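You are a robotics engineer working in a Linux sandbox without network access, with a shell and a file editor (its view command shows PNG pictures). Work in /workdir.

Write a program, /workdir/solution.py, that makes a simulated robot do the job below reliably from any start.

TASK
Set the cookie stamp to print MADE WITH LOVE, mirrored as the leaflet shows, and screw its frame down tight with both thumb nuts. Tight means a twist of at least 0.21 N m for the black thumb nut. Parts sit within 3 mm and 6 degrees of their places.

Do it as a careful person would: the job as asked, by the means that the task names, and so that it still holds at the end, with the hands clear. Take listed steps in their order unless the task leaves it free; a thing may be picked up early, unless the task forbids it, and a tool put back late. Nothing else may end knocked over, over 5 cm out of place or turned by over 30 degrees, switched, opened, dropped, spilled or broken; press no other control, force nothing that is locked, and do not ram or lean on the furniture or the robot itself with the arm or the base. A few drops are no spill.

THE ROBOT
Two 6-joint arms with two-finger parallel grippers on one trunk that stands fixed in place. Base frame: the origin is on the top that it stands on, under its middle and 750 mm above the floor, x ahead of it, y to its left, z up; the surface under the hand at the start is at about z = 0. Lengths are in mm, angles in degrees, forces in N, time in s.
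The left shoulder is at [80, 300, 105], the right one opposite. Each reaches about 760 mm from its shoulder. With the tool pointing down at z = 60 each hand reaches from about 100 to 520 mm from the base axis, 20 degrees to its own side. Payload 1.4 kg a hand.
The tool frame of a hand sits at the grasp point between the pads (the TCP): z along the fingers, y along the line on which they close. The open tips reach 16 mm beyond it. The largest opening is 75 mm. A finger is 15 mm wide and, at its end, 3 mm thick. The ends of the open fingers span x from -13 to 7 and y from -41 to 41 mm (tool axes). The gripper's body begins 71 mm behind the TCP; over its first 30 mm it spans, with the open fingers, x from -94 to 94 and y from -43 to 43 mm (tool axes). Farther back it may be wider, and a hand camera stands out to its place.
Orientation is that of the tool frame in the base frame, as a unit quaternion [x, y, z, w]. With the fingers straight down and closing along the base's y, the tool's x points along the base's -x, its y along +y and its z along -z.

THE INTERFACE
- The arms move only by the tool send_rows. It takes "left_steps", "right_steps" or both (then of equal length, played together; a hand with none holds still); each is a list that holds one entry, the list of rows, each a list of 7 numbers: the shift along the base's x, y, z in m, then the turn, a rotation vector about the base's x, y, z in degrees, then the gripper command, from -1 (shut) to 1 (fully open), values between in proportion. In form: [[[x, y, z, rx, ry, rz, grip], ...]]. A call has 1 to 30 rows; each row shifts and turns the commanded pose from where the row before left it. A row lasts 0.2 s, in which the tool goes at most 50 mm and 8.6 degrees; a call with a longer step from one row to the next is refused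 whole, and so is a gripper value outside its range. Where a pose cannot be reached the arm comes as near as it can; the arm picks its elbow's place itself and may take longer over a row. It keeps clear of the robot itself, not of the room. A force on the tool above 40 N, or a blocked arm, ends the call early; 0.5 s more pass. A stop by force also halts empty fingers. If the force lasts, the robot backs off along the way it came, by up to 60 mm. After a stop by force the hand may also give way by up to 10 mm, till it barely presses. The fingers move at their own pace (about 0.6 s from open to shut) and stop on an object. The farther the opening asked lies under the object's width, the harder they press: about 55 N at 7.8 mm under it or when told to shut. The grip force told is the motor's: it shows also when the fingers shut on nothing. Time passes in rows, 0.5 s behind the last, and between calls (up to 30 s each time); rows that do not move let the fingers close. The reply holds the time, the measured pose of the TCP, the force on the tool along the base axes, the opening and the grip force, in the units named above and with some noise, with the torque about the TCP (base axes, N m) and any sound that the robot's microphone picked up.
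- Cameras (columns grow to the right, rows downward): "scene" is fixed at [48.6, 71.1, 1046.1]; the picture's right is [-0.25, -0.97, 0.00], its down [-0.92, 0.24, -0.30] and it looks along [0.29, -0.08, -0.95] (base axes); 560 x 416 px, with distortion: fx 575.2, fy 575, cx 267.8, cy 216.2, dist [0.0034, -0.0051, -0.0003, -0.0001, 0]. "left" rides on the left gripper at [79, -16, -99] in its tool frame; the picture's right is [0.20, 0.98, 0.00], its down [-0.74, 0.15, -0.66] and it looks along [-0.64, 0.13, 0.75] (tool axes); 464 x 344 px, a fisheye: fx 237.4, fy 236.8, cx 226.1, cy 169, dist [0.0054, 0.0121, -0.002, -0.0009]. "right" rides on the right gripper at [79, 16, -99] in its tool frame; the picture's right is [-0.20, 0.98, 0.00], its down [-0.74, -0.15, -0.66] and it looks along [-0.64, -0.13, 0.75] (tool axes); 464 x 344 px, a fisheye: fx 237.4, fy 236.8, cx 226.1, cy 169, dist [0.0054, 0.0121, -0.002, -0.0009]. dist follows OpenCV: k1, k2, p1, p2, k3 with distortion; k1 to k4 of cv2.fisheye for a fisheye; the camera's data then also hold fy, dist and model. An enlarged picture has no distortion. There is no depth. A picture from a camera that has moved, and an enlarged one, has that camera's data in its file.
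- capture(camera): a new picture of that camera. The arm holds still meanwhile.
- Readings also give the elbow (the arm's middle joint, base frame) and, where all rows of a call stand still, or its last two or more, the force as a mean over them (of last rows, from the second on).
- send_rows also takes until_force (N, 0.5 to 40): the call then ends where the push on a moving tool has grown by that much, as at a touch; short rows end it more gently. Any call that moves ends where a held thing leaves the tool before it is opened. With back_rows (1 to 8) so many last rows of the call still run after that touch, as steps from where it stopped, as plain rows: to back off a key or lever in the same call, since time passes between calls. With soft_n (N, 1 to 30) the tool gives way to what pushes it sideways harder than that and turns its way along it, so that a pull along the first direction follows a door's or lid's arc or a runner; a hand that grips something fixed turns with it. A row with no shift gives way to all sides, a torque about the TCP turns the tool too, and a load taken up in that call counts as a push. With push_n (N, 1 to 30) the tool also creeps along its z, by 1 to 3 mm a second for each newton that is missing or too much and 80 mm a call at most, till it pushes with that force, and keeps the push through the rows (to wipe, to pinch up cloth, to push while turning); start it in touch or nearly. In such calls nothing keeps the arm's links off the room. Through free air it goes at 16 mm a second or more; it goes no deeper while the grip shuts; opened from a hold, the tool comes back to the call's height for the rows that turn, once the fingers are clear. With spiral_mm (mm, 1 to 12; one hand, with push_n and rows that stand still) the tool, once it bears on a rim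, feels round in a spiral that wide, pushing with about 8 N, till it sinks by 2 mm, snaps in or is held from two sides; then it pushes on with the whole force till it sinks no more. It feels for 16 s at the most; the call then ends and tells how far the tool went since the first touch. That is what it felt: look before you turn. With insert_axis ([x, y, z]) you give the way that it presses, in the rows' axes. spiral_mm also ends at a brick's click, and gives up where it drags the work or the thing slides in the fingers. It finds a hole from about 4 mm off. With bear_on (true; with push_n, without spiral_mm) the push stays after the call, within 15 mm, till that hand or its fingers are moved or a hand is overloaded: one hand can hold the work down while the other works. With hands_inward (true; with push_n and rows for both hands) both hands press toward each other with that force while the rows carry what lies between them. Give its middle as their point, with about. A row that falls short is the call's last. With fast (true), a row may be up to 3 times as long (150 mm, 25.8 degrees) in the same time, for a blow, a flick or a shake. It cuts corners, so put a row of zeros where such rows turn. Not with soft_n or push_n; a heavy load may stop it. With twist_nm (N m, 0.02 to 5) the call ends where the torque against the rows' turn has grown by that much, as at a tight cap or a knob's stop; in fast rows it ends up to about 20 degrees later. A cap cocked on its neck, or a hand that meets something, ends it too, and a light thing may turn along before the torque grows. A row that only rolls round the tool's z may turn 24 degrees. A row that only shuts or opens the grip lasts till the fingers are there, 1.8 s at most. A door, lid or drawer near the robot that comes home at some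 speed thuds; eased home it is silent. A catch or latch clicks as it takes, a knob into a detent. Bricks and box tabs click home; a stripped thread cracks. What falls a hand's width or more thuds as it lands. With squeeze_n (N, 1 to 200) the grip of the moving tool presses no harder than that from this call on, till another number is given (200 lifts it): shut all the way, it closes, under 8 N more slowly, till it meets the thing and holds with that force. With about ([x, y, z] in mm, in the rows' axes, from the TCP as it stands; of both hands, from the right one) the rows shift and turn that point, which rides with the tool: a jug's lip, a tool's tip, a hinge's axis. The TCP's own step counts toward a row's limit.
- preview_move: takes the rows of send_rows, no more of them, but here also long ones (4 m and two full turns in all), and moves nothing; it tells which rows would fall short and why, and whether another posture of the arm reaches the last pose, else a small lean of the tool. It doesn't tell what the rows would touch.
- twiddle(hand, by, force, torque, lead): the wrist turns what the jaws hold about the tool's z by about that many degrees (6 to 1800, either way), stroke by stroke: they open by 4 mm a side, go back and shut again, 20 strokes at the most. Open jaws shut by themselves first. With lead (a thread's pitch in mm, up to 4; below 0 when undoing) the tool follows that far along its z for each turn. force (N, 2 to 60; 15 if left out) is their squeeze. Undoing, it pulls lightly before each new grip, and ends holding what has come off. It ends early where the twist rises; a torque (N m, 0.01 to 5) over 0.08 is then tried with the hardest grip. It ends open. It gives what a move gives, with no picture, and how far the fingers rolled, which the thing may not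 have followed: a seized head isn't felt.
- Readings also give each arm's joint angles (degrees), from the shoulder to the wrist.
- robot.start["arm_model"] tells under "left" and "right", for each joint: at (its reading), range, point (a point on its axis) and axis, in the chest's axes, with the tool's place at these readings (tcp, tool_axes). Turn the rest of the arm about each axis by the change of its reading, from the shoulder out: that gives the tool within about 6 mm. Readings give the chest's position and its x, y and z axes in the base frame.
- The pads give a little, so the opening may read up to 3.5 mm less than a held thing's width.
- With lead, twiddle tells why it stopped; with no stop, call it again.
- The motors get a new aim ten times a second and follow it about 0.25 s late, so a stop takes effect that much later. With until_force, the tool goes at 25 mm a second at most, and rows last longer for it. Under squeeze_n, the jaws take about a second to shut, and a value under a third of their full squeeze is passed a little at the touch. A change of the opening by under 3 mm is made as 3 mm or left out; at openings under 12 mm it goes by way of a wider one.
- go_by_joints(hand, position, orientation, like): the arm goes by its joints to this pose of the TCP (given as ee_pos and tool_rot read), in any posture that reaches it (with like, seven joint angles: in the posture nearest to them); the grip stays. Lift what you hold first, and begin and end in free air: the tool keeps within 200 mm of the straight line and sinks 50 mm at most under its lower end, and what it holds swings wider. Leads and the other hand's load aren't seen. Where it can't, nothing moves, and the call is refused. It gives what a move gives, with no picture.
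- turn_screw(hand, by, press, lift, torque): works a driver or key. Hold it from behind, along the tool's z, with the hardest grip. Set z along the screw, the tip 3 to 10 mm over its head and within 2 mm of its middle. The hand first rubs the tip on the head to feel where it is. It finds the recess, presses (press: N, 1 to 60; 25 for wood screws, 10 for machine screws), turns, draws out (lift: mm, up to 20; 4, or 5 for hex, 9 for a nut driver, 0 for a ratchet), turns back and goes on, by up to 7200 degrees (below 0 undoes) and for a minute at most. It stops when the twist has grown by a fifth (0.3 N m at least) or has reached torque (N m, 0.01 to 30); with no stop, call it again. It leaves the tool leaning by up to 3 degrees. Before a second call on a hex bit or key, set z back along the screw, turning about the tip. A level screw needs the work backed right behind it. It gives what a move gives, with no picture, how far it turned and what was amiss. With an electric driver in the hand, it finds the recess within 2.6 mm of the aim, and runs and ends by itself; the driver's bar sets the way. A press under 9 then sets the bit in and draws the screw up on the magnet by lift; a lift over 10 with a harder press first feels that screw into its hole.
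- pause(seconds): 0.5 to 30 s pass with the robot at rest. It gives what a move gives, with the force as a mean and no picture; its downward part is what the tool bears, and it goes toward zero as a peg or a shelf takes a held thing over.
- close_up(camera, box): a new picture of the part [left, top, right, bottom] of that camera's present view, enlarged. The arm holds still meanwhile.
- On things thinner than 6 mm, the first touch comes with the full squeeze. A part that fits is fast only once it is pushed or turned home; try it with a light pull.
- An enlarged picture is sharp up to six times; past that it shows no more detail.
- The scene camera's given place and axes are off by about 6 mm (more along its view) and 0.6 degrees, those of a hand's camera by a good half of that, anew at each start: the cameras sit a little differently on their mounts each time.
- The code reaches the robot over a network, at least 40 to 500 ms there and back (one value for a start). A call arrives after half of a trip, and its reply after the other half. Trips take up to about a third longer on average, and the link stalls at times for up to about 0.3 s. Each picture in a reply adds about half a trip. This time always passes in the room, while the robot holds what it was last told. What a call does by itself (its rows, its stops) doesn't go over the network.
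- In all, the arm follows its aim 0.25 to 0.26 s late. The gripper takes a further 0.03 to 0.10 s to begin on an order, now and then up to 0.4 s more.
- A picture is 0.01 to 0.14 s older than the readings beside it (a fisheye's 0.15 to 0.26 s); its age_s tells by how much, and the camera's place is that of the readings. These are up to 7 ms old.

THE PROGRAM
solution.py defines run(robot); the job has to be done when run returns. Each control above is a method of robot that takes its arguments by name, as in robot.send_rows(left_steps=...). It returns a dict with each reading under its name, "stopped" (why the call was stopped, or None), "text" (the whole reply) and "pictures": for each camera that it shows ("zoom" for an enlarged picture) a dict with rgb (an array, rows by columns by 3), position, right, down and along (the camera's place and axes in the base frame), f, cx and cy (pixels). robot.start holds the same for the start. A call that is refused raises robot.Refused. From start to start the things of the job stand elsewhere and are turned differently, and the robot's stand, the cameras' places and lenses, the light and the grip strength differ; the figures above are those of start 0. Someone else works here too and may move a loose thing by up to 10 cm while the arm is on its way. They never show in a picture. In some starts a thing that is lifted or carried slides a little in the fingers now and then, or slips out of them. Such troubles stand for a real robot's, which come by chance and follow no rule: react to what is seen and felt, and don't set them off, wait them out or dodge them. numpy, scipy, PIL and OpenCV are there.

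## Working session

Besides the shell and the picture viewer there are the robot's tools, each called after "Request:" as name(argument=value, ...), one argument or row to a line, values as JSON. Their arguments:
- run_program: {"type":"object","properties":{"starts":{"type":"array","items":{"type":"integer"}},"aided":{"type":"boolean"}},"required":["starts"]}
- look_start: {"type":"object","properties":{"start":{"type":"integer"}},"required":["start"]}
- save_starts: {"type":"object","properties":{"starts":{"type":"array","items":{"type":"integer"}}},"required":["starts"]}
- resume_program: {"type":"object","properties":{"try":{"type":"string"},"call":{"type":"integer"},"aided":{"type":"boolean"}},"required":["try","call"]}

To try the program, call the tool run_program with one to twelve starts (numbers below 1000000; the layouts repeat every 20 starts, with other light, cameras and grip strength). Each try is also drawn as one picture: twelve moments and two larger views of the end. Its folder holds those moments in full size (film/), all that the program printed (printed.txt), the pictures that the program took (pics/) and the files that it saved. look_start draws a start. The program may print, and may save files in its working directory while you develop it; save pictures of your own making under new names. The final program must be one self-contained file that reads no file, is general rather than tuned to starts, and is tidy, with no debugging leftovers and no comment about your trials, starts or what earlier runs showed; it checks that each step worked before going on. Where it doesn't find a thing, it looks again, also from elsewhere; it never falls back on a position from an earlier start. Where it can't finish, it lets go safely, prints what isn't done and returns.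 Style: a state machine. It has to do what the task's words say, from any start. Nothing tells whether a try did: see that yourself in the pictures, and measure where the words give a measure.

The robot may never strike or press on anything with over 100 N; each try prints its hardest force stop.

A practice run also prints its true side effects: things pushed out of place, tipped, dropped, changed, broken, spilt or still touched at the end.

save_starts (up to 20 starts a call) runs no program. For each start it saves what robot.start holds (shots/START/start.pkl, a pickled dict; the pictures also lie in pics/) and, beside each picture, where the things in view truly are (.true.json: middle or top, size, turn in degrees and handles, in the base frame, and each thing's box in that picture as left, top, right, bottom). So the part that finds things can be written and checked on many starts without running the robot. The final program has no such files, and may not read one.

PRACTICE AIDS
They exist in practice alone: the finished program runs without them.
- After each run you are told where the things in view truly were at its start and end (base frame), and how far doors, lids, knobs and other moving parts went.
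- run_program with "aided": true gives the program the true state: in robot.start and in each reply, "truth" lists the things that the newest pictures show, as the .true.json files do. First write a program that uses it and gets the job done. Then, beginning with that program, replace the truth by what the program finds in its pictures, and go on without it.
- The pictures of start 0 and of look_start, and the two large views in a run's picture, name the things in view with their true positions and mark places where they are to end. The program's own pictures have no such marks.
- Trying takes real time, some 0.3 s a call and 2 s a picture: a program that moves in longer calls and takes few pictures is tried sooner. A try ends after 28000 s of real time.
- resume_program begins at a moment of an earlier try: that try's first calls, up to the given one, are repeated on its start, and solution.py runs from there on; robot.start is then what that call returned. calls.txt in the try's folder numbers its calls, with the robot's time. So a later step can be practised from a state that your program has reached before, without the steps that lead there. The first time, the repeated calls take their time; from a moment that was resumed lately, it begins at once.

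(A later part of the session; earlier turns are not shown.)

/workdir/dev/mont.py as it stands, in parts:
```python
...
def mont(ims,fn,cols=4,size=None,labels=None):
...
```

View /workdir/view/a.png

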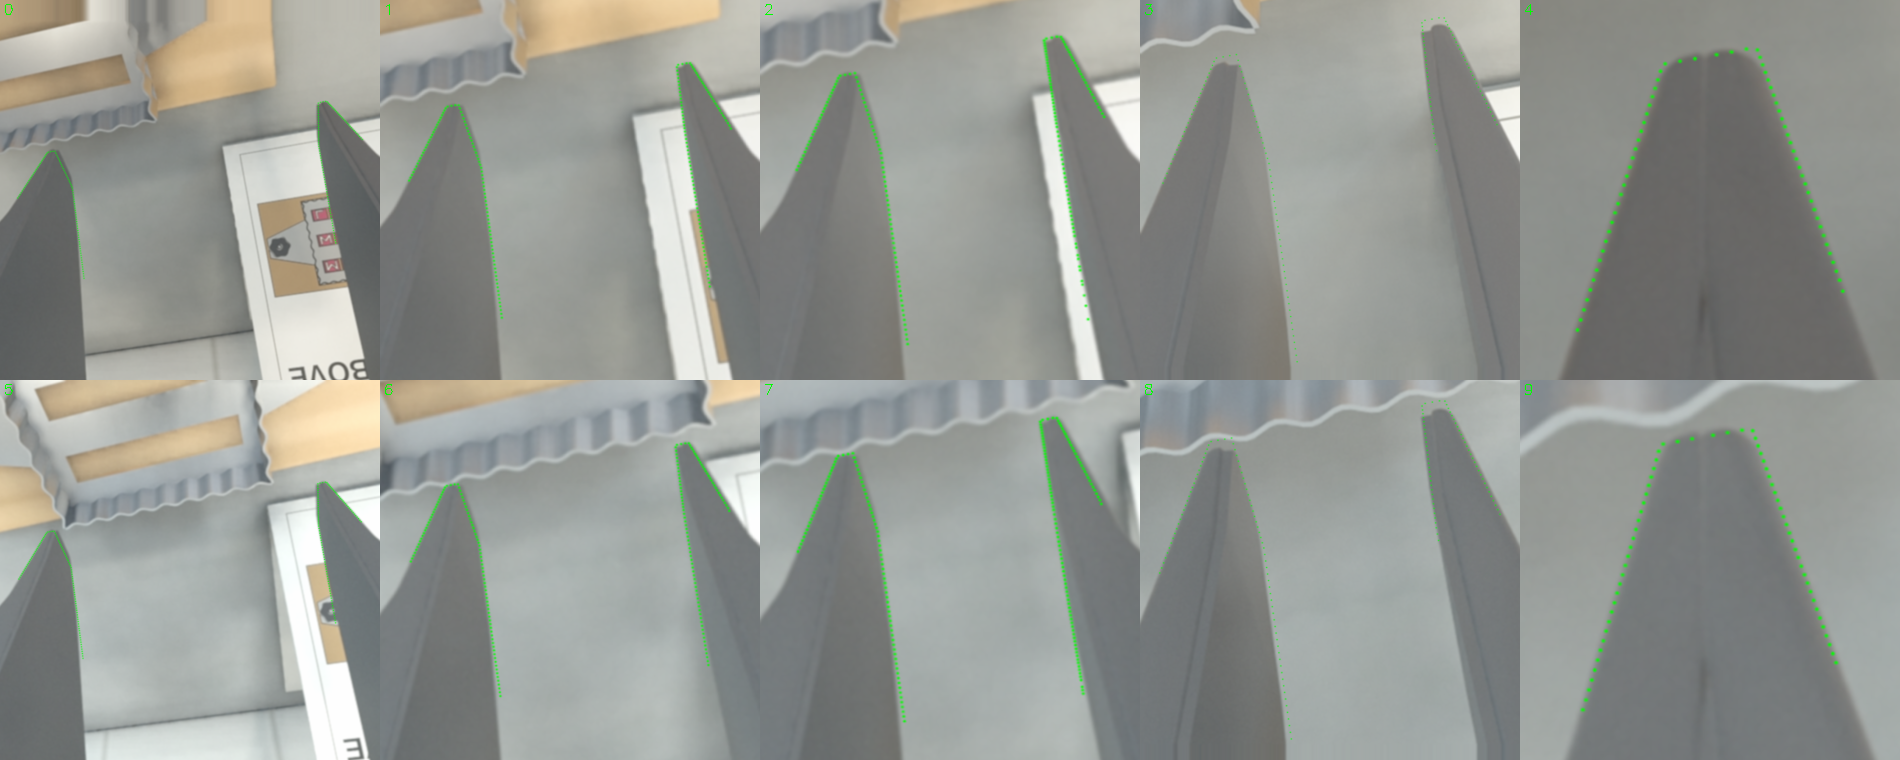

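```bash
cd /workdir && ls -R src dev && cat src/00_head.py src/10_geometry.py src/20_shapes.py
```

```text
dev:
__pycache__
blockgeo.py
blockpnp.py
errfit.py
errfit2.py
exp.py
kin.py
lib.py
mont.py
t_block.py
t_fing.py

dev/__pycache__:
exp.cpython-313.pyc
kin.cpython-313.pyc

src:
00_head.py
10_geometry.py
20_shapes.py
30_vision.py
40_kinematics.py
"""Sets the cookie stamp to print MADE WITH LOVE and screws its frame down."""

import math
from collections import Counter
from dataclasses import dataclass, field

import cv2
import numpy as np
from scipy.optimize import least_squares
from scipy.spatial import ConvexHull
from scipy.spatial.transform import Rotation

# ----------------------------------------------------------------------------------------------
# Poses: 4 x 4 matrices, lengths in mm, angles in degrees
# ----------------------------------------------------------------------------------------------

inv = np.linalg.inv
norm = np.linalg.norm


def pose(rotation, position=(0, 0, 0)):
    out = np.eye(4)
    out[:3, :3] = rotation
    out[:3, 3] = position
    return out


def shift(x, y, z):
    return pose(np.eye(3), (x, y, z))


def turn(rx, ry, rz):
    """The pose that turns by a rotation vector."""
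    return pose(cv2.Rodrigues(np.radians(np.array([rx, ry, rz], float)))[0])


def spin(angle):
    return turn(0, 0, angle)


def displacement(six):
    return shift(*six[:3]) @ turn(*six[3:])


def rotation_vector(matrix):
    return Rotation.from_matrix(matrix[:3, :3]).as_rotvec(degrees=True)


def difference(a, b):
    """Shift and turn that lead from pose a to pose b, in the axes of a."""
    relative = inv(a) @ b
    return np.r_[relative[:3, 3], rotation_vector(relative)]


def apply(matrix, points):
    return np.asarray(points, float) @ matrix[:3, :3].T + matrix[:3, 3]


def wrap(angle, period=360.0):
    return (angle + period / 2) % period - period / 2


def bearing(vector):
    return math.degrees(math.atan2(vector[1], vector[0]))


def heading(angle):
    return np.array([math.cos(math.radians(angle)), math.sin(math.radians(angle)), 0.0])


def yaw_of(matrix):
    return bearing(matrix[:3, 0])


def lean_of(matrix):
    """Angle between the pose's z and the vertical."""
    return math.degrees(math.acos(np.clip(matrix[2, 2], -1, 1)))


def levelled(matrix):
    return shift(*matrix[:3, 3]) @ spin(yaw_of(matrix))


def apart(a, b):
    """Level distance between two poses."""
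    return norm(a[:2, 3] - b[:2, 3])


DOWN = turn(0, 180, 0)  # the tool pointing down, its camera toward -x

# ----------------------------------------------------------------------------------------------
# The parts, each as convex pieces with a label. "edges" names the borders between labels that
# show in a picture, with the tint that falls from the inside to the outside (None: any change).
# ----------------------------------------------------------------------------------------------

PINK, WOOD, DARK = (1, -2, 1), (0.5, 0.7, -1.2), (-0.5, -0.4, 0)
NOT_PINK, NOT_WOOD = (-1, 2, -1), (-0.5, -0.7, 1.2)


def rectangle(half_x, half_y, x=0.0, y=0.0):
    return np.array([[-1, -1], [1, -1], [1, 1], [-1, 1]]) * [half_x, half_y] + [x, y]


def circle(radius, x=0.0, y=0.0, corners=16):
    return np.array([heading(a)[:2] for a in np.arange(corners) * 360 / corners]) * radius + [x, y]


def prism(polygon, *heights):
    return np.vstack([np.c_[polygon, np.full(len(polygon), float(z))] for z in heights])


class Block:
    """Origin in the middle of its top, x along the rows."""

    HEIGHT, POCKET_DEPTH, STUD_HEIGHT, STUD_X = 28.0, 9.0, 16.0, 92.0
    OUTLINE = rectangle(110, 62.5)
    POCKETS = [(21.5 * (column - 1.5), 34.0 * (1 - row)) for row in range(3) for column in range(4)]
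    FIGURE = [rectangle(9.5, 9.5, x, y) for x, y in POCKETS] + [OUTLINE]
    edges = {(3, 2): NOT_WOOD, (2, 0): WOOD, (2, 1): None, (4, 2): NOT_WOOD, (1, 0): WOOD}
    spacing = 2.0

    def parts(self, eye):
        return ([(prism(self.OUTLINE, -self.HEIGHT, 0), 1), (prism(self.OUTLINE, 0), 2)]
                + [(prism(pocket, 0), 3) for pocket in self.FIGURE[:-1]]
                + [(self.stud(x), 4) for x in (-self.STUD_X, self.STUD_X)])

    def stud(self, x):
        return np.vstack([prism(circle(3, x), 0, self.STUD_HEIGHT - 1), prism(circle(2, x), self.STUD_HEIGHT)])


class Fingers:
    """Both fingers in the tool's axes."""

    TIP = 16.0
    SECTIONS = [(16, -7, 2.2), (-4, -27, 5.6), (-38, -60, 21), (-60, -94, 25)]  # z, back edge, thickness
    edges = {(1, 0): DARK}
    spacing = 0.7

    def __init__(self, gap):
        self.gap = gap

    def pieces(self):
        for upper, lower in zip(self.SECTIONS[1:], self.SECTIONS):
            for side in (-1, 1):
                yield np.array([[x, side * (self.gap / 2 + y), z] for z, back, thick in (upper, lower)
                                for x in (back, 7) for y in (0, thick)], float)

    def parts(self, eye):
        pieces = list(self.pieces())
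        return [(piece, BLOCKED) for piece in pieces[2:]] + [(piece, 1) for piece in pieces[:2]]
```

```bash
cd /workdir && cat src/30_vision.py src/40_kinematics.py
```

```text
# ----------------------------------------------------------------------------------------------
# Pictures, and fitting shapes to their edges
# ----------------------------------------------------------------------------------------------


class View:
    """A picture with the pose of its camera and the things known to stand in the way."""

    def __init__(self, picture, camera, blockers=()):
        self.rgb = cv2.GaussianBlur(picture["rgb"].astype(np.float32), (0, 0), 0.7)
        self.camera = camera
        self.focal = np.array([picture["f"], picture.get("fy", picture["f"])], float)
        self.middle = np.array([picture["cx"], picture["cy"]], float)
        self.fisheye = np.array(picture["dist"][:4], float) if picture.get("model") == "fisheye" else None
        self.size = np.array(self.rgb.shape[1::-1])
        self.blockers = list(blockers)

    @property
    def eye(self):
        return self.camera[:3, 3]

    def project(self, points):
        local = (np.asarray(points, float) - self.eye) @ self.camera[:3, :3]
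        if self.fisheye is None:
            return local[..., :2] / np.maximum(local[..., 2:], 5.0) * self.focal + self.middle
        off_axis = norm(local[..., :2], axis=-1, keepdims=True) + 1e-9
        angle = np.minimum(np.arctan2(off_axis, local[..., 2:]), 1.5)
        angle = angle * np.polyval(np.r_[self.fisheye[::-1], 1], angle ** 2)
        return local[..., :2] / off_axis * angle * self.focal + self.middle

    def on_level(self, pixel, height):
        """Where the ray through a pixel meets the level plane at that height."""
        flat = (np.asarray(pixel, float) - self.middle) / self.focal
        if self.fisheye is not None:
            flat = cv2.fisheye.undistortPoints(flat.reshape(1, 1, 2), np.eye(3), self.fisheye).ravel()
        ray = self.camera[:3, :3] @ np.r_[flat, 1]
        return self.eye + ray * (height - self.eye[2]) / min(ray[2], -1e-3)

    def scale(self, point):
        """Pixels for each mm at that point."""
        steps = self.project(point + np.vstack([np.zeros(3), self.camera[:3, :2].T]))
        return norm(steps[1:] - steps[0], axis=1).mean()

    def contains(self, pixels, border=0):
        return np.all((pixels >= border) & (pixels <= self.size - 1 - border), axis=-1)

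    def sample(self, image, pixels):
        pixels = pixels.astype(np.float32)
        return cv2.remap(image, pixels[..., 0], pixels[..., 1], cv2.INTER_LINEAR, borderMode=cv2.BORDER_REPLICATE)

    def blocked(self, grow=1.0):
        """Mask of the pixels that the blockers hide, widened by so many mm."""
        mask = np.zeros(self.rgb.shape[:2], np.uint8)
        for points in self.blockers:
            hull = cv2.convexHull(np.round(self.project(points)).astype(np.int32))
            cv2.fillConvexPoly(mask, hull, 1)
            width = 2 * grow * self.focal[0] / norm(points.mean(axis=0) - self.eye)
            cv2.polylines(mask, [hull], True, 1, int(max(1, round(width))))
        return mask > 0

    def from_above(self, image, centre, half, step):
        """The image laid onto the level plane through centre, and where it is known."""
        ticks = np.arange(-half, half + step / 2, step)
        x, y = np.meshgrid(ticks, ticks)
        pixels = self.project(centre + np.stack([x, y, 0 * x], axis=-1))
        clear = self.sample((~self.blocked(3.0) & (self.rgb.sum(axis=2) > 6)).astype(np.float32), pixels)
        return self.sample(image, pixels), self.contains(pixels, 2) & (clear > 0.99)

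    def tint(self, weights):
        return self.rgb @ np.array(weights, np.float32)

    def share(self, weights):
        """A tint as a share of the brightness."""
        return self.tint(weights) / (self.rgb.sum(axis=2) + 20)


BLOCKED = 255


@dataclass
class Fit:
    pose: np.ndarray
    support: float  # share of the visible outline that lies on edges of the picture
    count: int  # points of the outline that were visible


def paint(view, parts, place):
    """Label picture of convex parts, later ones over earlier ones, and each part's outline."""
    labels = np.zeros(view.rgb.shape[:2], np.uint8)
    outlines = []
    for points, label in parts:
        pixels = np.clip(view.project(apply(place, points)), -5000, 5000)
        order = cv2.convexHull(pixels.astype(np.float32), returnPoints=False).ravel()
        cv2.fillConvexPoly(labels, np.round(pixels[order] * 16).astype(np.int32), label, shift=4)
        outlines.append((points[order], label))
    return labels, outlines


def outline_points(view, parts, place, edges, hidden, spacing):
    """Points on the visible borders between labels, their outward normals and their kind."""
    labels, outlines = paint(view, parts, place)
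    labels[hidden] = BLOCKED
    first = np.vstack([corners for corners, _ in outlines])
    second = np.vstack([np.roll(corners, -1, axis=0) for corners, _ in outlines])
    owner = np.concatenate([[label] * len(corners) for corners, label in outlines])
    ends = np.r_[0, np.cumsum(norm(second - first, axis=1))]
    marks = np.arange(spacing / 2, ends[-1], spacing)
    side = np.searchsorted(ends, marks) - 1
    along = (second - first)[side] / np.diff(ends)[side, None]
    points = first[side] + along * (marks - ends[side])[:, None]
    pixels = view.project(apply(place, points))
    tangents = view.project(apply(place, points + 0.1 * along)) - pixels
    normals = tangents[:, ::-1] * [1, -1] / (norm(tangents, axis=1, keepdims=True) + 1e-9)

    def label_at(offset):
        u, v = np.clip(np.round(pixels + offset * normals), 0, view.size - 1).astype(int).T
        return labels[v, u].astype(int)

    inner, outer, beyond = label_at(-1.5), label_at(1.8), label_at(3.0)
    kind = np.full(len(points), -1)
    for index, (inside, outside) in enumerate(edges):
        kind[(owner[side] == inside) & (inner == inside) & (outer == outside) & (beyond == outside)] = index
    keep = (kind >= 0) & view.contains(pixels, 4)
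    return points[keep], normals[keep], kind[keep]


def find_edges(view, pixels, normals, kind, edges, reach):
    """Offset in pixels of the best edge along each normal, and how clear that edge is."""
    step = max(0.5, reach / 16)
    offsets = np.arange(-math.ceil(reach / step) - 3, math.ceil(reach / step) + 4) * step
    across = pixels[:, None] + offsets[None, :, None] * normals[:, None]
    sideways = (normals[:, ::-1] * [1, -1])[:, None]
    colours = sum(view.sample(view.rgb, across + k * sideways) for k in (-1.5, 0, 1.5)) / 3
    fall = (colours[:, :-2] - colours[:, 2:]) / (2 * step)
    slope = norm(fall, axis=2) / 1.5
    for index, tint in enumerate(edges.values()):
        if tint is not None:
            slope[kind == index] = np.maximum(fall[kind == index] @ np.array(tint, np.float32), 0)
    offsets = offsets[1:-1]
    peaks = (slope[:, 1:-1] >= slope[:, :-2]) & (slope[:, 1:-1] >= slope[:, 2:])
    merit = np.sqrt(slope[:, 1:-1]) * peaks * np.exp(-0.5 * (offsets[1:-1] / reach) ** 2)
    best = merit.argmax(axis=1) + 1
    rows = np.arange(len(best))
    near = np.abs(offsets - offsets[best, None]) <= max(2.0, 2 * step)
    mass = np.maximum(slope - 0.6 * slope[rows, best, None], 0) * near + 1e-9
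    clarity = np.clip((slope[rows, best] - 1.2) / 3.0, 0, 1) * (merit[rows, best - 1] > 0)
    return (mass @ offsets) / mass.sum(axis=1), clarity


def fit_shape(views, shape, guess, sigma, reaches, prior=None):
    """Moves a shape till its outline lies on the edges of the pictures.

    sigma tells how far it may stray from the prior pose (three shifts and three turns in its own
    axes), reaches how many mm to search for edges in each round.
    """
    prior = guess if prior is None else prior
    place = guess.copy()
    hidden = [view.blocked() for view in views]
    stiffness = 1 / np.asarray(sigma, float) ** 2
    support, count = 0.0, 0
    for reach in reaches:
        seen = []
        for view, mask in zip(views, hidden):
            parts = shape.parts(apply(inv(place), view.eye))
            points, normals, kind = outline_points(view, parts, place, shape.edges, mask, shape.spacing)
            if len(points) < 6:
                continue
            world = apply(place, points)
            pixels = view.project(world)
            pixel_reach = max(2.0, reach * view.scale(np.median(world, axis=0)))
            offsets, clarity = find_edges(view, pixels, normals, kind, shape.edges, pixel_reach)
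            jacobian = np.stack([np.sum((view.project(apply(place @ displacement(nudge), points)) - pixels)
                                        * normals, axis=1) / 0.05 for nudge in np.eye(6) * 0.05], axis=1)
            tolerance = max(0.9, 0.13 * view.scale(np.median(world, axis=0)))
            seen.append((jacobian, offsets, clarity, np.full(len(points), pixel_reach), np.full(len(points), tolerance)))
        if not seen:
            return Fit(place, 0.0, 0)
        jacobian, offsets, clarity, pixel_reach, tolerance = (np.concatenate(x) for x in zip(*seen))
        strayed = difference(prior, place)
        change = np.zeros(6)
        for narrow in (1.0, 0.6, 0.4, 0.25, 0.2):
            width = np.maximum(pixel_reach * narrow, tolerance)
            weight = clarity / (1 + ((offsets - jacobian @ change) / width) ** 2) ** 2
            weight *= min(1.0, 60 / len(offsets)) / (0.5 * width) ** 2
            change = np.linalg.solve(jacobian.T @ (jacobian * weight[:, None]) + np.diag(stiffness),
                                     jacobian.T @ (offsets * weight) - stiffness * strayed)
        place = place @ displacement(change)
        on_edge = (np.abs(offsets - jacobian @ change) < 1.5 * tolerance) & (clarity > 0.3)
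        support, count = float(on_edge.mean()), len(offsets)
    return Fit(place, support, count)


def search_flat(views, polygons, centre, half, count=3):
    """Likely level poses of a flat figure that looks the same when turned half round.

    The pictures are laid onto the level plane through centre, and the figure's sides are matched
    with the edges of the same direction there.
    """
    step = 2.0
    strength, known = 0, 0
    for view in views:
        plan, valid = view.from_above(np.log(view.rgb + 25), centre, half, step / 2)
        gx, gy = (cv2.Sobel(plan, cv2.CV_32F, *order, scale=1 / 8) for order in ((1, 0), (0, 1)))
        doubled = ((gx + 1j * gy) ** 2).sum(axis=2)
        doubled = doubled / (np.abs(doubled) + 0.04 ** 2)
        valid = cv2.erode(valid.astype(np.uint8), np.ones((5, 5), np.uint8))
        strength, known = strength + doubled * valid, known + valid
    strength = strength / np.maximum(known, 1)
    channels = [cv2.GaussianBlur(part.astype(np.float32), (0, 0), 1.2)[::2, ::2].copy()
                for part in (strength.real, strength.imag)]
    sides = [(a, b) for polygon in polygons for a, b in zip(polygon, np.roll(polygon, -1, axis=0))]
    points = np.vstack([np.linspace(a, b, int(norm(b - a)) + 1) for a, b in sides])
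    angles = np.concatenate([[bearing(b - a) + 90] * (int(norm(b - a)) + 1) for a, b in sides])
    radius = int(norm(points, axis=1).max() / step) + 1
    found = []
    for yaw in range(-180, 0, 2):
        u, v = np.round(points @ spin(yaw)[:2, :2].T / step).astype(int).T + radius
        score = 0
        for channel, wave in zip(channels, (np.cos, np.sin)):
            kernel = np.zeros((2 * radius + 1, 2 * radius + 1), np.float32)
            np.add.at(kernel, (v, u), wave(np.radians(2 * (angles + yaw))) / len(points))
            score = score + cv2.filter2D(channel, -1, kernel, borderType=cv2.BORDER_CONSTANT)
        _, best, _, (u, v) = cv2.minMaxLoc(score)
        found.append((best, shift(*(centre + [u * step - half, v * step - half, 0])) @ spin(yaw)))
    chosen = []
    for _, place in sorted(found, key=lambda item: -item[0]):
        if all(apart(place, other) > 8 or abs(wrap(yaw_of(place) - yaw_of(other), 180)) > 8 for other in chosen):
            chosen.append(place)
    return chosen[:count]

# ----------------------------------------------------------------------------------------------
# Arm kinematics
# ----------------------------------------------------------------------------------------------


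class Chain:
    """One arm as six angles: swing, shoulder, elbow, wrist pitch, wrist side lean and roll."""

    def __init__(self, start, side):
        model = start["arm_model"][side]
        chest = pose(np.array(start["chest axes"]).T, start["chest position"])
        used = [i for i, axis in enumerate(model["axis"]) if any(axis)]
        points = apply(chest, np.array(model["point"])[used])
        axes = np.array(model["axis"])[used] @ chest[:3, :3].T
        tool_axes = Rotation.from_matrix(np.array(model["tool_axes"]).T).as_matrix()
        self.start_tool = chest @ pose(tool_axes, model["tcp"])
        centre = points[5] + axes[5] * ((points[4] - points[5]) @ axes[5])
        self.foot = points[0][:2]
        self.shoulder = (norm(points[1][:2] - self.foot), points[1][2])
        self.links = (norm(points[2] - points[1]), norm(points[3] - points[2]), norm(centre - points[3]))
        self.wrist = apply(inv(self.start_tool), centre)
        here = self.inverse(self.start_tool)
        ahead, left, up = heading(here[0]), heading(here[0] + 90), np.array([0, 0, 1])
        signs = np.sign(np.sum(axes * [up, left, left, left, ahead, -self.start_tool[:3, 2]], axis=1))
        travel = np.array(model["range"])[used] - np.array(model["at"])[used, None]
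        self.low, self.high = np.sort(here[:, None] + signs[:, None] * travel, axis=1).T

    def forward(self, q):
        pitches = np.radians(np.cumsum(q[1:4]))
        out = self.shoulder[0] + np.cos(pitches) @ self.links
        height = self.shoulder[1] - np.sin(pitches) @ self.links
        hand = turn(0, sum(q[1:4]) - 90, 0) @ turn(q[4], 0, 0) @ spin(q[5]) @ DOWN
        return shift(*self.foot, 0) @ spin(q[0]) @ shift(out, 0, height) @ hand @ shift(*-self.wrist)

    def inverse(self, tool):
        """The angles that give this tool pose, or None if it lies too far away."""
        centre = apply(tool, self.wrist)
        dx, dy = centre[:2] - self.foot
        swing = math.atan2(dy, dx)
        c, s = math.cos(swing), math.sin(swing)
        local = np.array([[c, s, 0], [-s, c, 0], [0, 0, 1]]) @ tool[:3, :3]
        pitch = math.atan2(-local[2, 2], local[0, 2])
        side = math.asin(max(-1.0, min(1.0, local[1, 2])))
        ahead = np.array([math.sin(pitch), 0, math.cos(pitch)])
        roll = math.atan2(-ahead @ local[:, 1], -ahead @ local[:, 0])
        upper, fore, hand = self.links
        out = math.hypot(dx, dy) - self.shoulder[0] - hand * math.cos(pitch)
        down = self.shoulder[1] - centre[2] - hand * math.sin(pitch)
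        bend = (out * out + down * down - upper * upper - fore * fore) / (2 * upper * fore)
        if abs(bend) >= 1:
            return None
        elbow = math.acos(bend)
        shoulder = math.atan2(down, out) - math.atan2(fore * math.sin(elbow), upper + fore * bend)
        return np.degrees([swing, shoulder, elbow, pitch - shoulder - elbow, side, roll])

    def margin(self, q):
        """Degrees left to the nearest joint limit."""
        return min((q - self.low).min(), (self.high - q).min())
```

```bash
cd /workdir && cat dev/lib.py dev/mont.py dev/t_fing.py dev/exp.py solution.py
```

```text
import glob,sys,pickle,json,time
sys.path.insert(0,'/workdir/dev')
from mont import mont
for _f in sorted(glob.glob('/workdir/src/*.py')): exec(compile(open(_f).read(),_f,'exec'))
np.set_printoptions(precision=2,suppress=True,linewidth=200)
def campose(p): return pose(Rotation.from_matrix(np.array([p['right'],p['down'],p['along']],float).T).as_matrix(),p['position'])
def overlay(view,shape,place,k=2,crop=None,gamma=1):
    im=np.clip(255*(view.rgb/255)**gamma,0,255).astype(np.uint8)
    im=cv2.resize(im,None,fx=k,fy=k,interpolation=cv2.INTER_CUBIC)
    pts,n,kind=outline_points(view,shape.parts(apply(inv(place),view.eye)),place,shape.edges,view.blocked(),shape.spacing)
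    uv=(view.project(apply(place,pts))+.5)*k-.5
    for (u,v),c in zip(uv,kind): cv2.circle(im,(int(round(u*16)),int(round(v*16))),12,[(0,255,0),(0,120,255),(255,255,0),(0,255,255)][c%4],-1,cv2.LINE_AA,4)
    if crop and len(uv):
        c=(uv.min(0)+uv.max(0))/2;h=int(np.ptp(uv,axis=0).max()/2+crop*k)
        im=cv2.getRectSubPix(im,(2*h,2*h),tuple(np.round(c)))
    return im
def measured(view,shape,place,reach=1.0):
    pts,n,kind=outline_points(view,shape.parts(apply(inv(place),view.eye)),place,shape.edges,view.blocked(),shape.spacing)
    w=apply(place,pts);uv=view.project(w);sc=view.scale(np.median(w,axis=0))
    o,c=find_edges(view,uv,n,kind,shape.edges,max(2,reach*sc));k=c>.5
    return uv[k]+o[k,None]*n[k],n[k],np.array([list(shape.edges)[i][0] for i in kind[k]]),sc
def edge_dist(view,shape,place,m):
    uv,n,lab,sc=m;A=[];B=[];L=[]
    for p,l in shape.parts(apply(inv(place),view.eye)):
        px=view.project(apply(place,p));h=px[cv2.convexHull(px.astype('f4'),returnPoints=False).ravel()];A.append(h);B.append(np.roll(h,-1,0));L+=[l]*len(h)
    A=np.vstack(A);B=np.vstack(B);t=B-A;ln=norm(t,axis=1)+1e-9;t=t/ln[:,None];N=t[:,::-1]*[1,-1]
    d=uv[:,None]-A;a=(d*t).sum(2);s=(d*N).sum(2);D=np.hypot(a-np.clip(a,0,ln),s)+100*((n@N.T<.8)|(lab[:,None]!=np.array(L)))
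    i=D.argmin(1);r=np.arange(len(i));return np.clip(s[r,i],-20,20)/sc
def refine_dims(items,make,d0,sig=(50,50,50,20,20,20),dsig=1.0,reach=1.0,rounds=2):
    """items: [views, pose, extra]; make(dims, extra)->shape"""
    d=np.array(d0,float);d0=d.copy();n=len(d)
    for it in range(rounds):
        M=[[measured(v,make(d,e),T,reach) for v in vs] for vs,T,e in items]
        H=np.diag(1/np.broadcast_to(dsig,(n,))**2);g=H@(d0-d);back=[];allr=[]
        for (vs,T,e),ms in zip(items,M):
            f=lambda dd,x: np.concatenate([edge_dist(v,make(dd,e),T@displacement(x),m) for v,m in zip(vs,ms)])
            r=f(d,np.zeros(6));Jd=np.array([(r-f(d+np.eye(n)[i]*.02,np.zeros(6)))/.02 for i in range(n)]).T;Jx=np.array([(r-f(d,np.eye(6)[i]*.02))/.02 for i in range(6)]).T
            w=1/(1+(r/.4)**2)**2/.2**2*((np.abs(Jd).max(1)<5)&(np.abs(Jx).max(1)<8));allr.append(r)
            Hx=np.linalg.inv(Jx.T@(Jx*w[:,None])+np.diag(1/np.array(sig)**2.));Hdx=Jd.T@(Jx*w[:,None]);gx=Jx.T@(w*r)
            H+=Jd.T@(Jd*w[:,None])-Hdx@Hx@Hdx.T;g+=Jd.T@(w*r)-Hdx@Hx@gx;back.append((Hx,Hdx,gx))
        dd=np.linalg.solve(H,g);d=d+dd
        for itx,(Hx,Hdx,gx) in zip(items,back): itx[1]=itx[1]@displacement(Hx@(gx-Hdx.T@dd))
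        print(it,d,'mad',np.median(np.abs(np.concatenate(allr))).round(3))
    return d
import numpy as np, cv2
def mont(ims,fn,cols=4,size=None,labels=None):
    ims=[np.ascontiguousarray(i if i.ndim==3 else np.dstack([i]*3)).astype(np.uint8) for i in ims]
    if size: ims=[cv2.resize(i,(size,int(i.shape[0]*size/i.shape[1])),interpolation=cv2.INTER_AREA if i.shape[1]>size else cv2.INTER_CUBIC) for i in ims]
    h=max(i.shape[0] for i in ims);w=max(i.shape[1] for i in ims)
    W=np.zeros((h*((len(ims)+cols-1)//cols),w*cols,3),np.uint8)
    for k,i in enumerate(ims):
        i=i.copy()
        cv2.putText(i,str(labels[k] if labels else k),(3,14),0,.5,(0,255,0),1)
        W[k//cols*h:k//cols*h+i.shape[0],k%cols*w:k%cols*w+i.shape[1]]=i
    cv2.imwrite('/workdir/view/'+fn,W[:,:,::-1])
from lib import *
from kin import tool
items=[];ims=[]
for run in ['005_start0','005_start9','005_start8']:
  for side in ['right','left']:
    d=pickle.load(open(f'/workdir/runs/{run}/{side}.pkl','rb'));c=Chain(d['start'],side)
    mount=inv(c.start_tool)@campose(d['start']['pictures'][side])
    for e in d['pics'][:15]:
        if e['box'] is None or (e['box'][0]==190)!=(e['tag'][1]<=-.5): continue
        v=View(e['pic'],mount);g=e['r'][side+'_finger_gap']
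        best=None
        for dz in(-8,0,8):
          for dy in(-5,0,5):
            f=fit_shape([v],Fingers(g),shift(0,dy,dz),[10]*3+[.1]*3,[6,4,2,1,.5],prior=np.eye(4))
            if best is None or f.support>best.support: best=f
        f=best
        print(run,side,g,f.pose[:3,3],round(f.support,2),f.count)
        if side=='right' : ims.append(overlay(v,Fingers(g),f.pose,2,20,.6))
        if f.support>.6: items.append([[v],f.pose,g])
mont(ims[:10],'a.png',5,380)
import numpy as np, pickle, time
from kin import *
np.set_printoptions(precision=2,suppress=True,linewidth=200)
def campose(p):
    R=np.array([p['right'],p['down'],p['along']],float).T
    return pose(Rot.from_matrix(R).as_matrix(),np.array(p['position'],float))
class A:
    def __init__(s,robot,side):
        s.robot=robot;s.side=side;s.M=Model(robot.start,side);s.r=robot.start
        s.cmd=tool(s.r,side);s.grip=1;s.log=[];s.pics=[]
        s.native=robot.start['pictures'][side]
        s.mount=np.linalg.inv(s.cmd)@campose(s.native)
    @property
    def T(s): return tool(s.r,s.side)
    @property
    def q(s): return joints(s.r,s.side)
    def go(s,T,grip=None,step=25,hold=0,**k):
        if grip is not None: s.grip=grip
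        d=T[:3,3]-s.cmd[:3,3]; rv=np.degrees(Rot.from_matrix(T[:3,:3]@s.cmd[:3,:3].T).as_rotvec())
        n=int(max(1,np.ceil(np.linalg.norm(d)/step),np.ceil(np.linalg.norm(rv)/8)))
        rows=[[*map(float,d/n/1000),*map(float,rv/n),float(s.grip)]]*n+[[0,0,0,0,0,0,float(s.grip)]]*hold
        for i in range(0,len(rows),30):
            s.r=s.robot.send_rows(**{s.side+'_steps':[rows[i:i+30]]},**k)
        s.cmd=T.copy()
        if s.r['stopped'] or 'out of reach' in s.r['text']: print('!!',s.r['stopped'],[l for l in s.r['text'].split('\n') if 'reach' in l])
        s.log.append((s.cmd.copy(),{k:v for k,v in s.r.items() if k not in('pictures','truth')}))
    def zoom(s,pts,pad=5,tag=None):
        C=np.linalg.inv(s.T@s.mount); P=np.asarray(pts,float)@C[:3,:3].T+C[:3,3]
        rr=np.hypot(P[:,0],P[:,1]);th=np.arctan2(rr,P[:,2]);n=s.native
        u=P[:,:2]/rr[:,None]*th[:,None]*n['f']+[n['cx'],n['cy']]
        lo=np.clip(u.min(0)-pad,0,[440,320]);hi=np.clip(u.max(0)+pad,24,[464,344])
        return s.box([int(lo[0]),int(lo[1]),int(hi[0]),int(hi[1])],tag)
    def box(s,box,tag=None):
        r=s.robot.close_up(camera=s.side,box=box);p=r['pictures']['zoom']
        s.pics.append(dict(pic=p,r=s.log[-1][1] if s.log else None,tag=tag,box=box,cmd=s.cmd.copy(),truth=r.get('truth')))
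        return p
    def cap(s,tag=None):
        r=s.robot.capture(camera=s.side);p=r['pictures'][s.side]
        s.pics.append(dict(pic=p,r=s.log[-1][1] if s.log else None,tag=tag,box=None,cmd=s.cmd.copy(),truth=r.get('truth')))
        return p
    def save(s):
        pickle.dump(dict(log=s.log,pics=s.pics,start=s.robot.start),open(f'{s.side}.pkl','wb'))
def cube(c,h): return np.array(c)+np.array([[a,b,d] for a in(-1,1) for b in(-1,1) for d in(-1,1)])*h
import sys
sys.path.insert(0,'/workdir/dev')
from exp import *
def run(robot):
    sc=robot.start['pictures']['scene'];C=campose(sc)
    side='right' if C[1,3]<0 else 'left';sg=-1 if side=='right' else 1
    a=A(robot,side);out=[]
    def shot(c,h,tag):
        P=(cube(c,h)-C[:3,3])@C[:3,:3];u=P[:,:2]/P[:,2:]*sc['f']+[sc['cx'],sc['cy']]
        lo=np.clip(u.min(0),0,[540,400]);hi=np.clip(u.max(0),20,[560,416])
        r=robot.close_up(camera='scene',box=[int(lo[0]),int(lo[1]),int(hi[0]),int(hi[1])])
        out.append(dict(pic=r['pictures']['zoom'],T=a.T,tag=tag))
    p=np.array([330,sg*420,110.]) if side=='right' else np.array([300,330,110.])
    v=np.degrees(np.arctan2(*(p-C[:3,3])[1::-1]))
    for yaw in [v-90,v,v+90,v+180]:
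        yaw=(yaw+180)%360-180
        T=pose(down(yaw),p)
        if a.M.margin(T)<1: continue
        U=pose(down(0),p);a.go(U);a.go(T,hold=3)
        shot(p+[0,0,50],90,yaw-v);shot(p+[0,0,5],30,yaw-v)
    pickle.dump(out,open('grip.pkl','wb'))
```

```bash
cd /workdir && cat > dev/v1.py <<'E'
from lib import *
d=pickle.load(open('/workdir/runs/005_start0/right.pkl','rb'))
for i,e in enumerate(d['pics']): print(i,e['tag'],e['box'])
mont([e['pic']['rgb'] for e in d['pics'][15:]],'a.png',6,300,labels=list(range(15,100)))
E
cd dev && python v1.py | tail -40
```

```text
0 ('fing', 1) None
1 ('fing', 1) [130, 100, 330, 260]
2 ('fing', 1) [190, 110, 270, 190]
3 ('fing', 0) None
4 ('fing', 0) [130, 100, 330, 260]
5 ('fing', 0) [190, 110, 270, 190]
6 ('fing', -0.3) None
7 ('fing', -0.3) [130, 100, 330, 260]
8 ('fing', -0.3) [190, 110, 270, 190]
9 ('fing', -0.5) None
10 ('fing', -0.5) [130, 100, 330, 260]
11 ('fing', -0.5) [190, 110, 270, 190]
12 ('fing', -1) None
13 ('fing', -1) [130, 100, 330, 260]
14 ('fing', -1) [190, 110, 270, 190]
15 stud [181, 71, 279, 178]
16 stud [177, 73, 266, 173]
17 stud [212, 105, 290, 194]
18 stud [113, 47, 213, 151]
19 fluted stamp frame [185, 0, 409, 153]
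20 fluted stamp frame [183, 0, 383, 180]
21 fluted stamp frame [159, 2, 379, 205]
22 fluted stamp frame [111, 18, 310, 197]
23 fluted stamp frame [116, 16, 314, 186]
24 black thumb nut [175, 25, 274, 126]
25 black thumb nut [244, 92, 317, 178]
26 black thumb nut [177, 122, 246, 203]
27 black thumb nut [153, 26, 260, 136]
28 black thumb nut [235, 70, 324, 170]
29 black thumb nut [182, 120, 259, 208]
```

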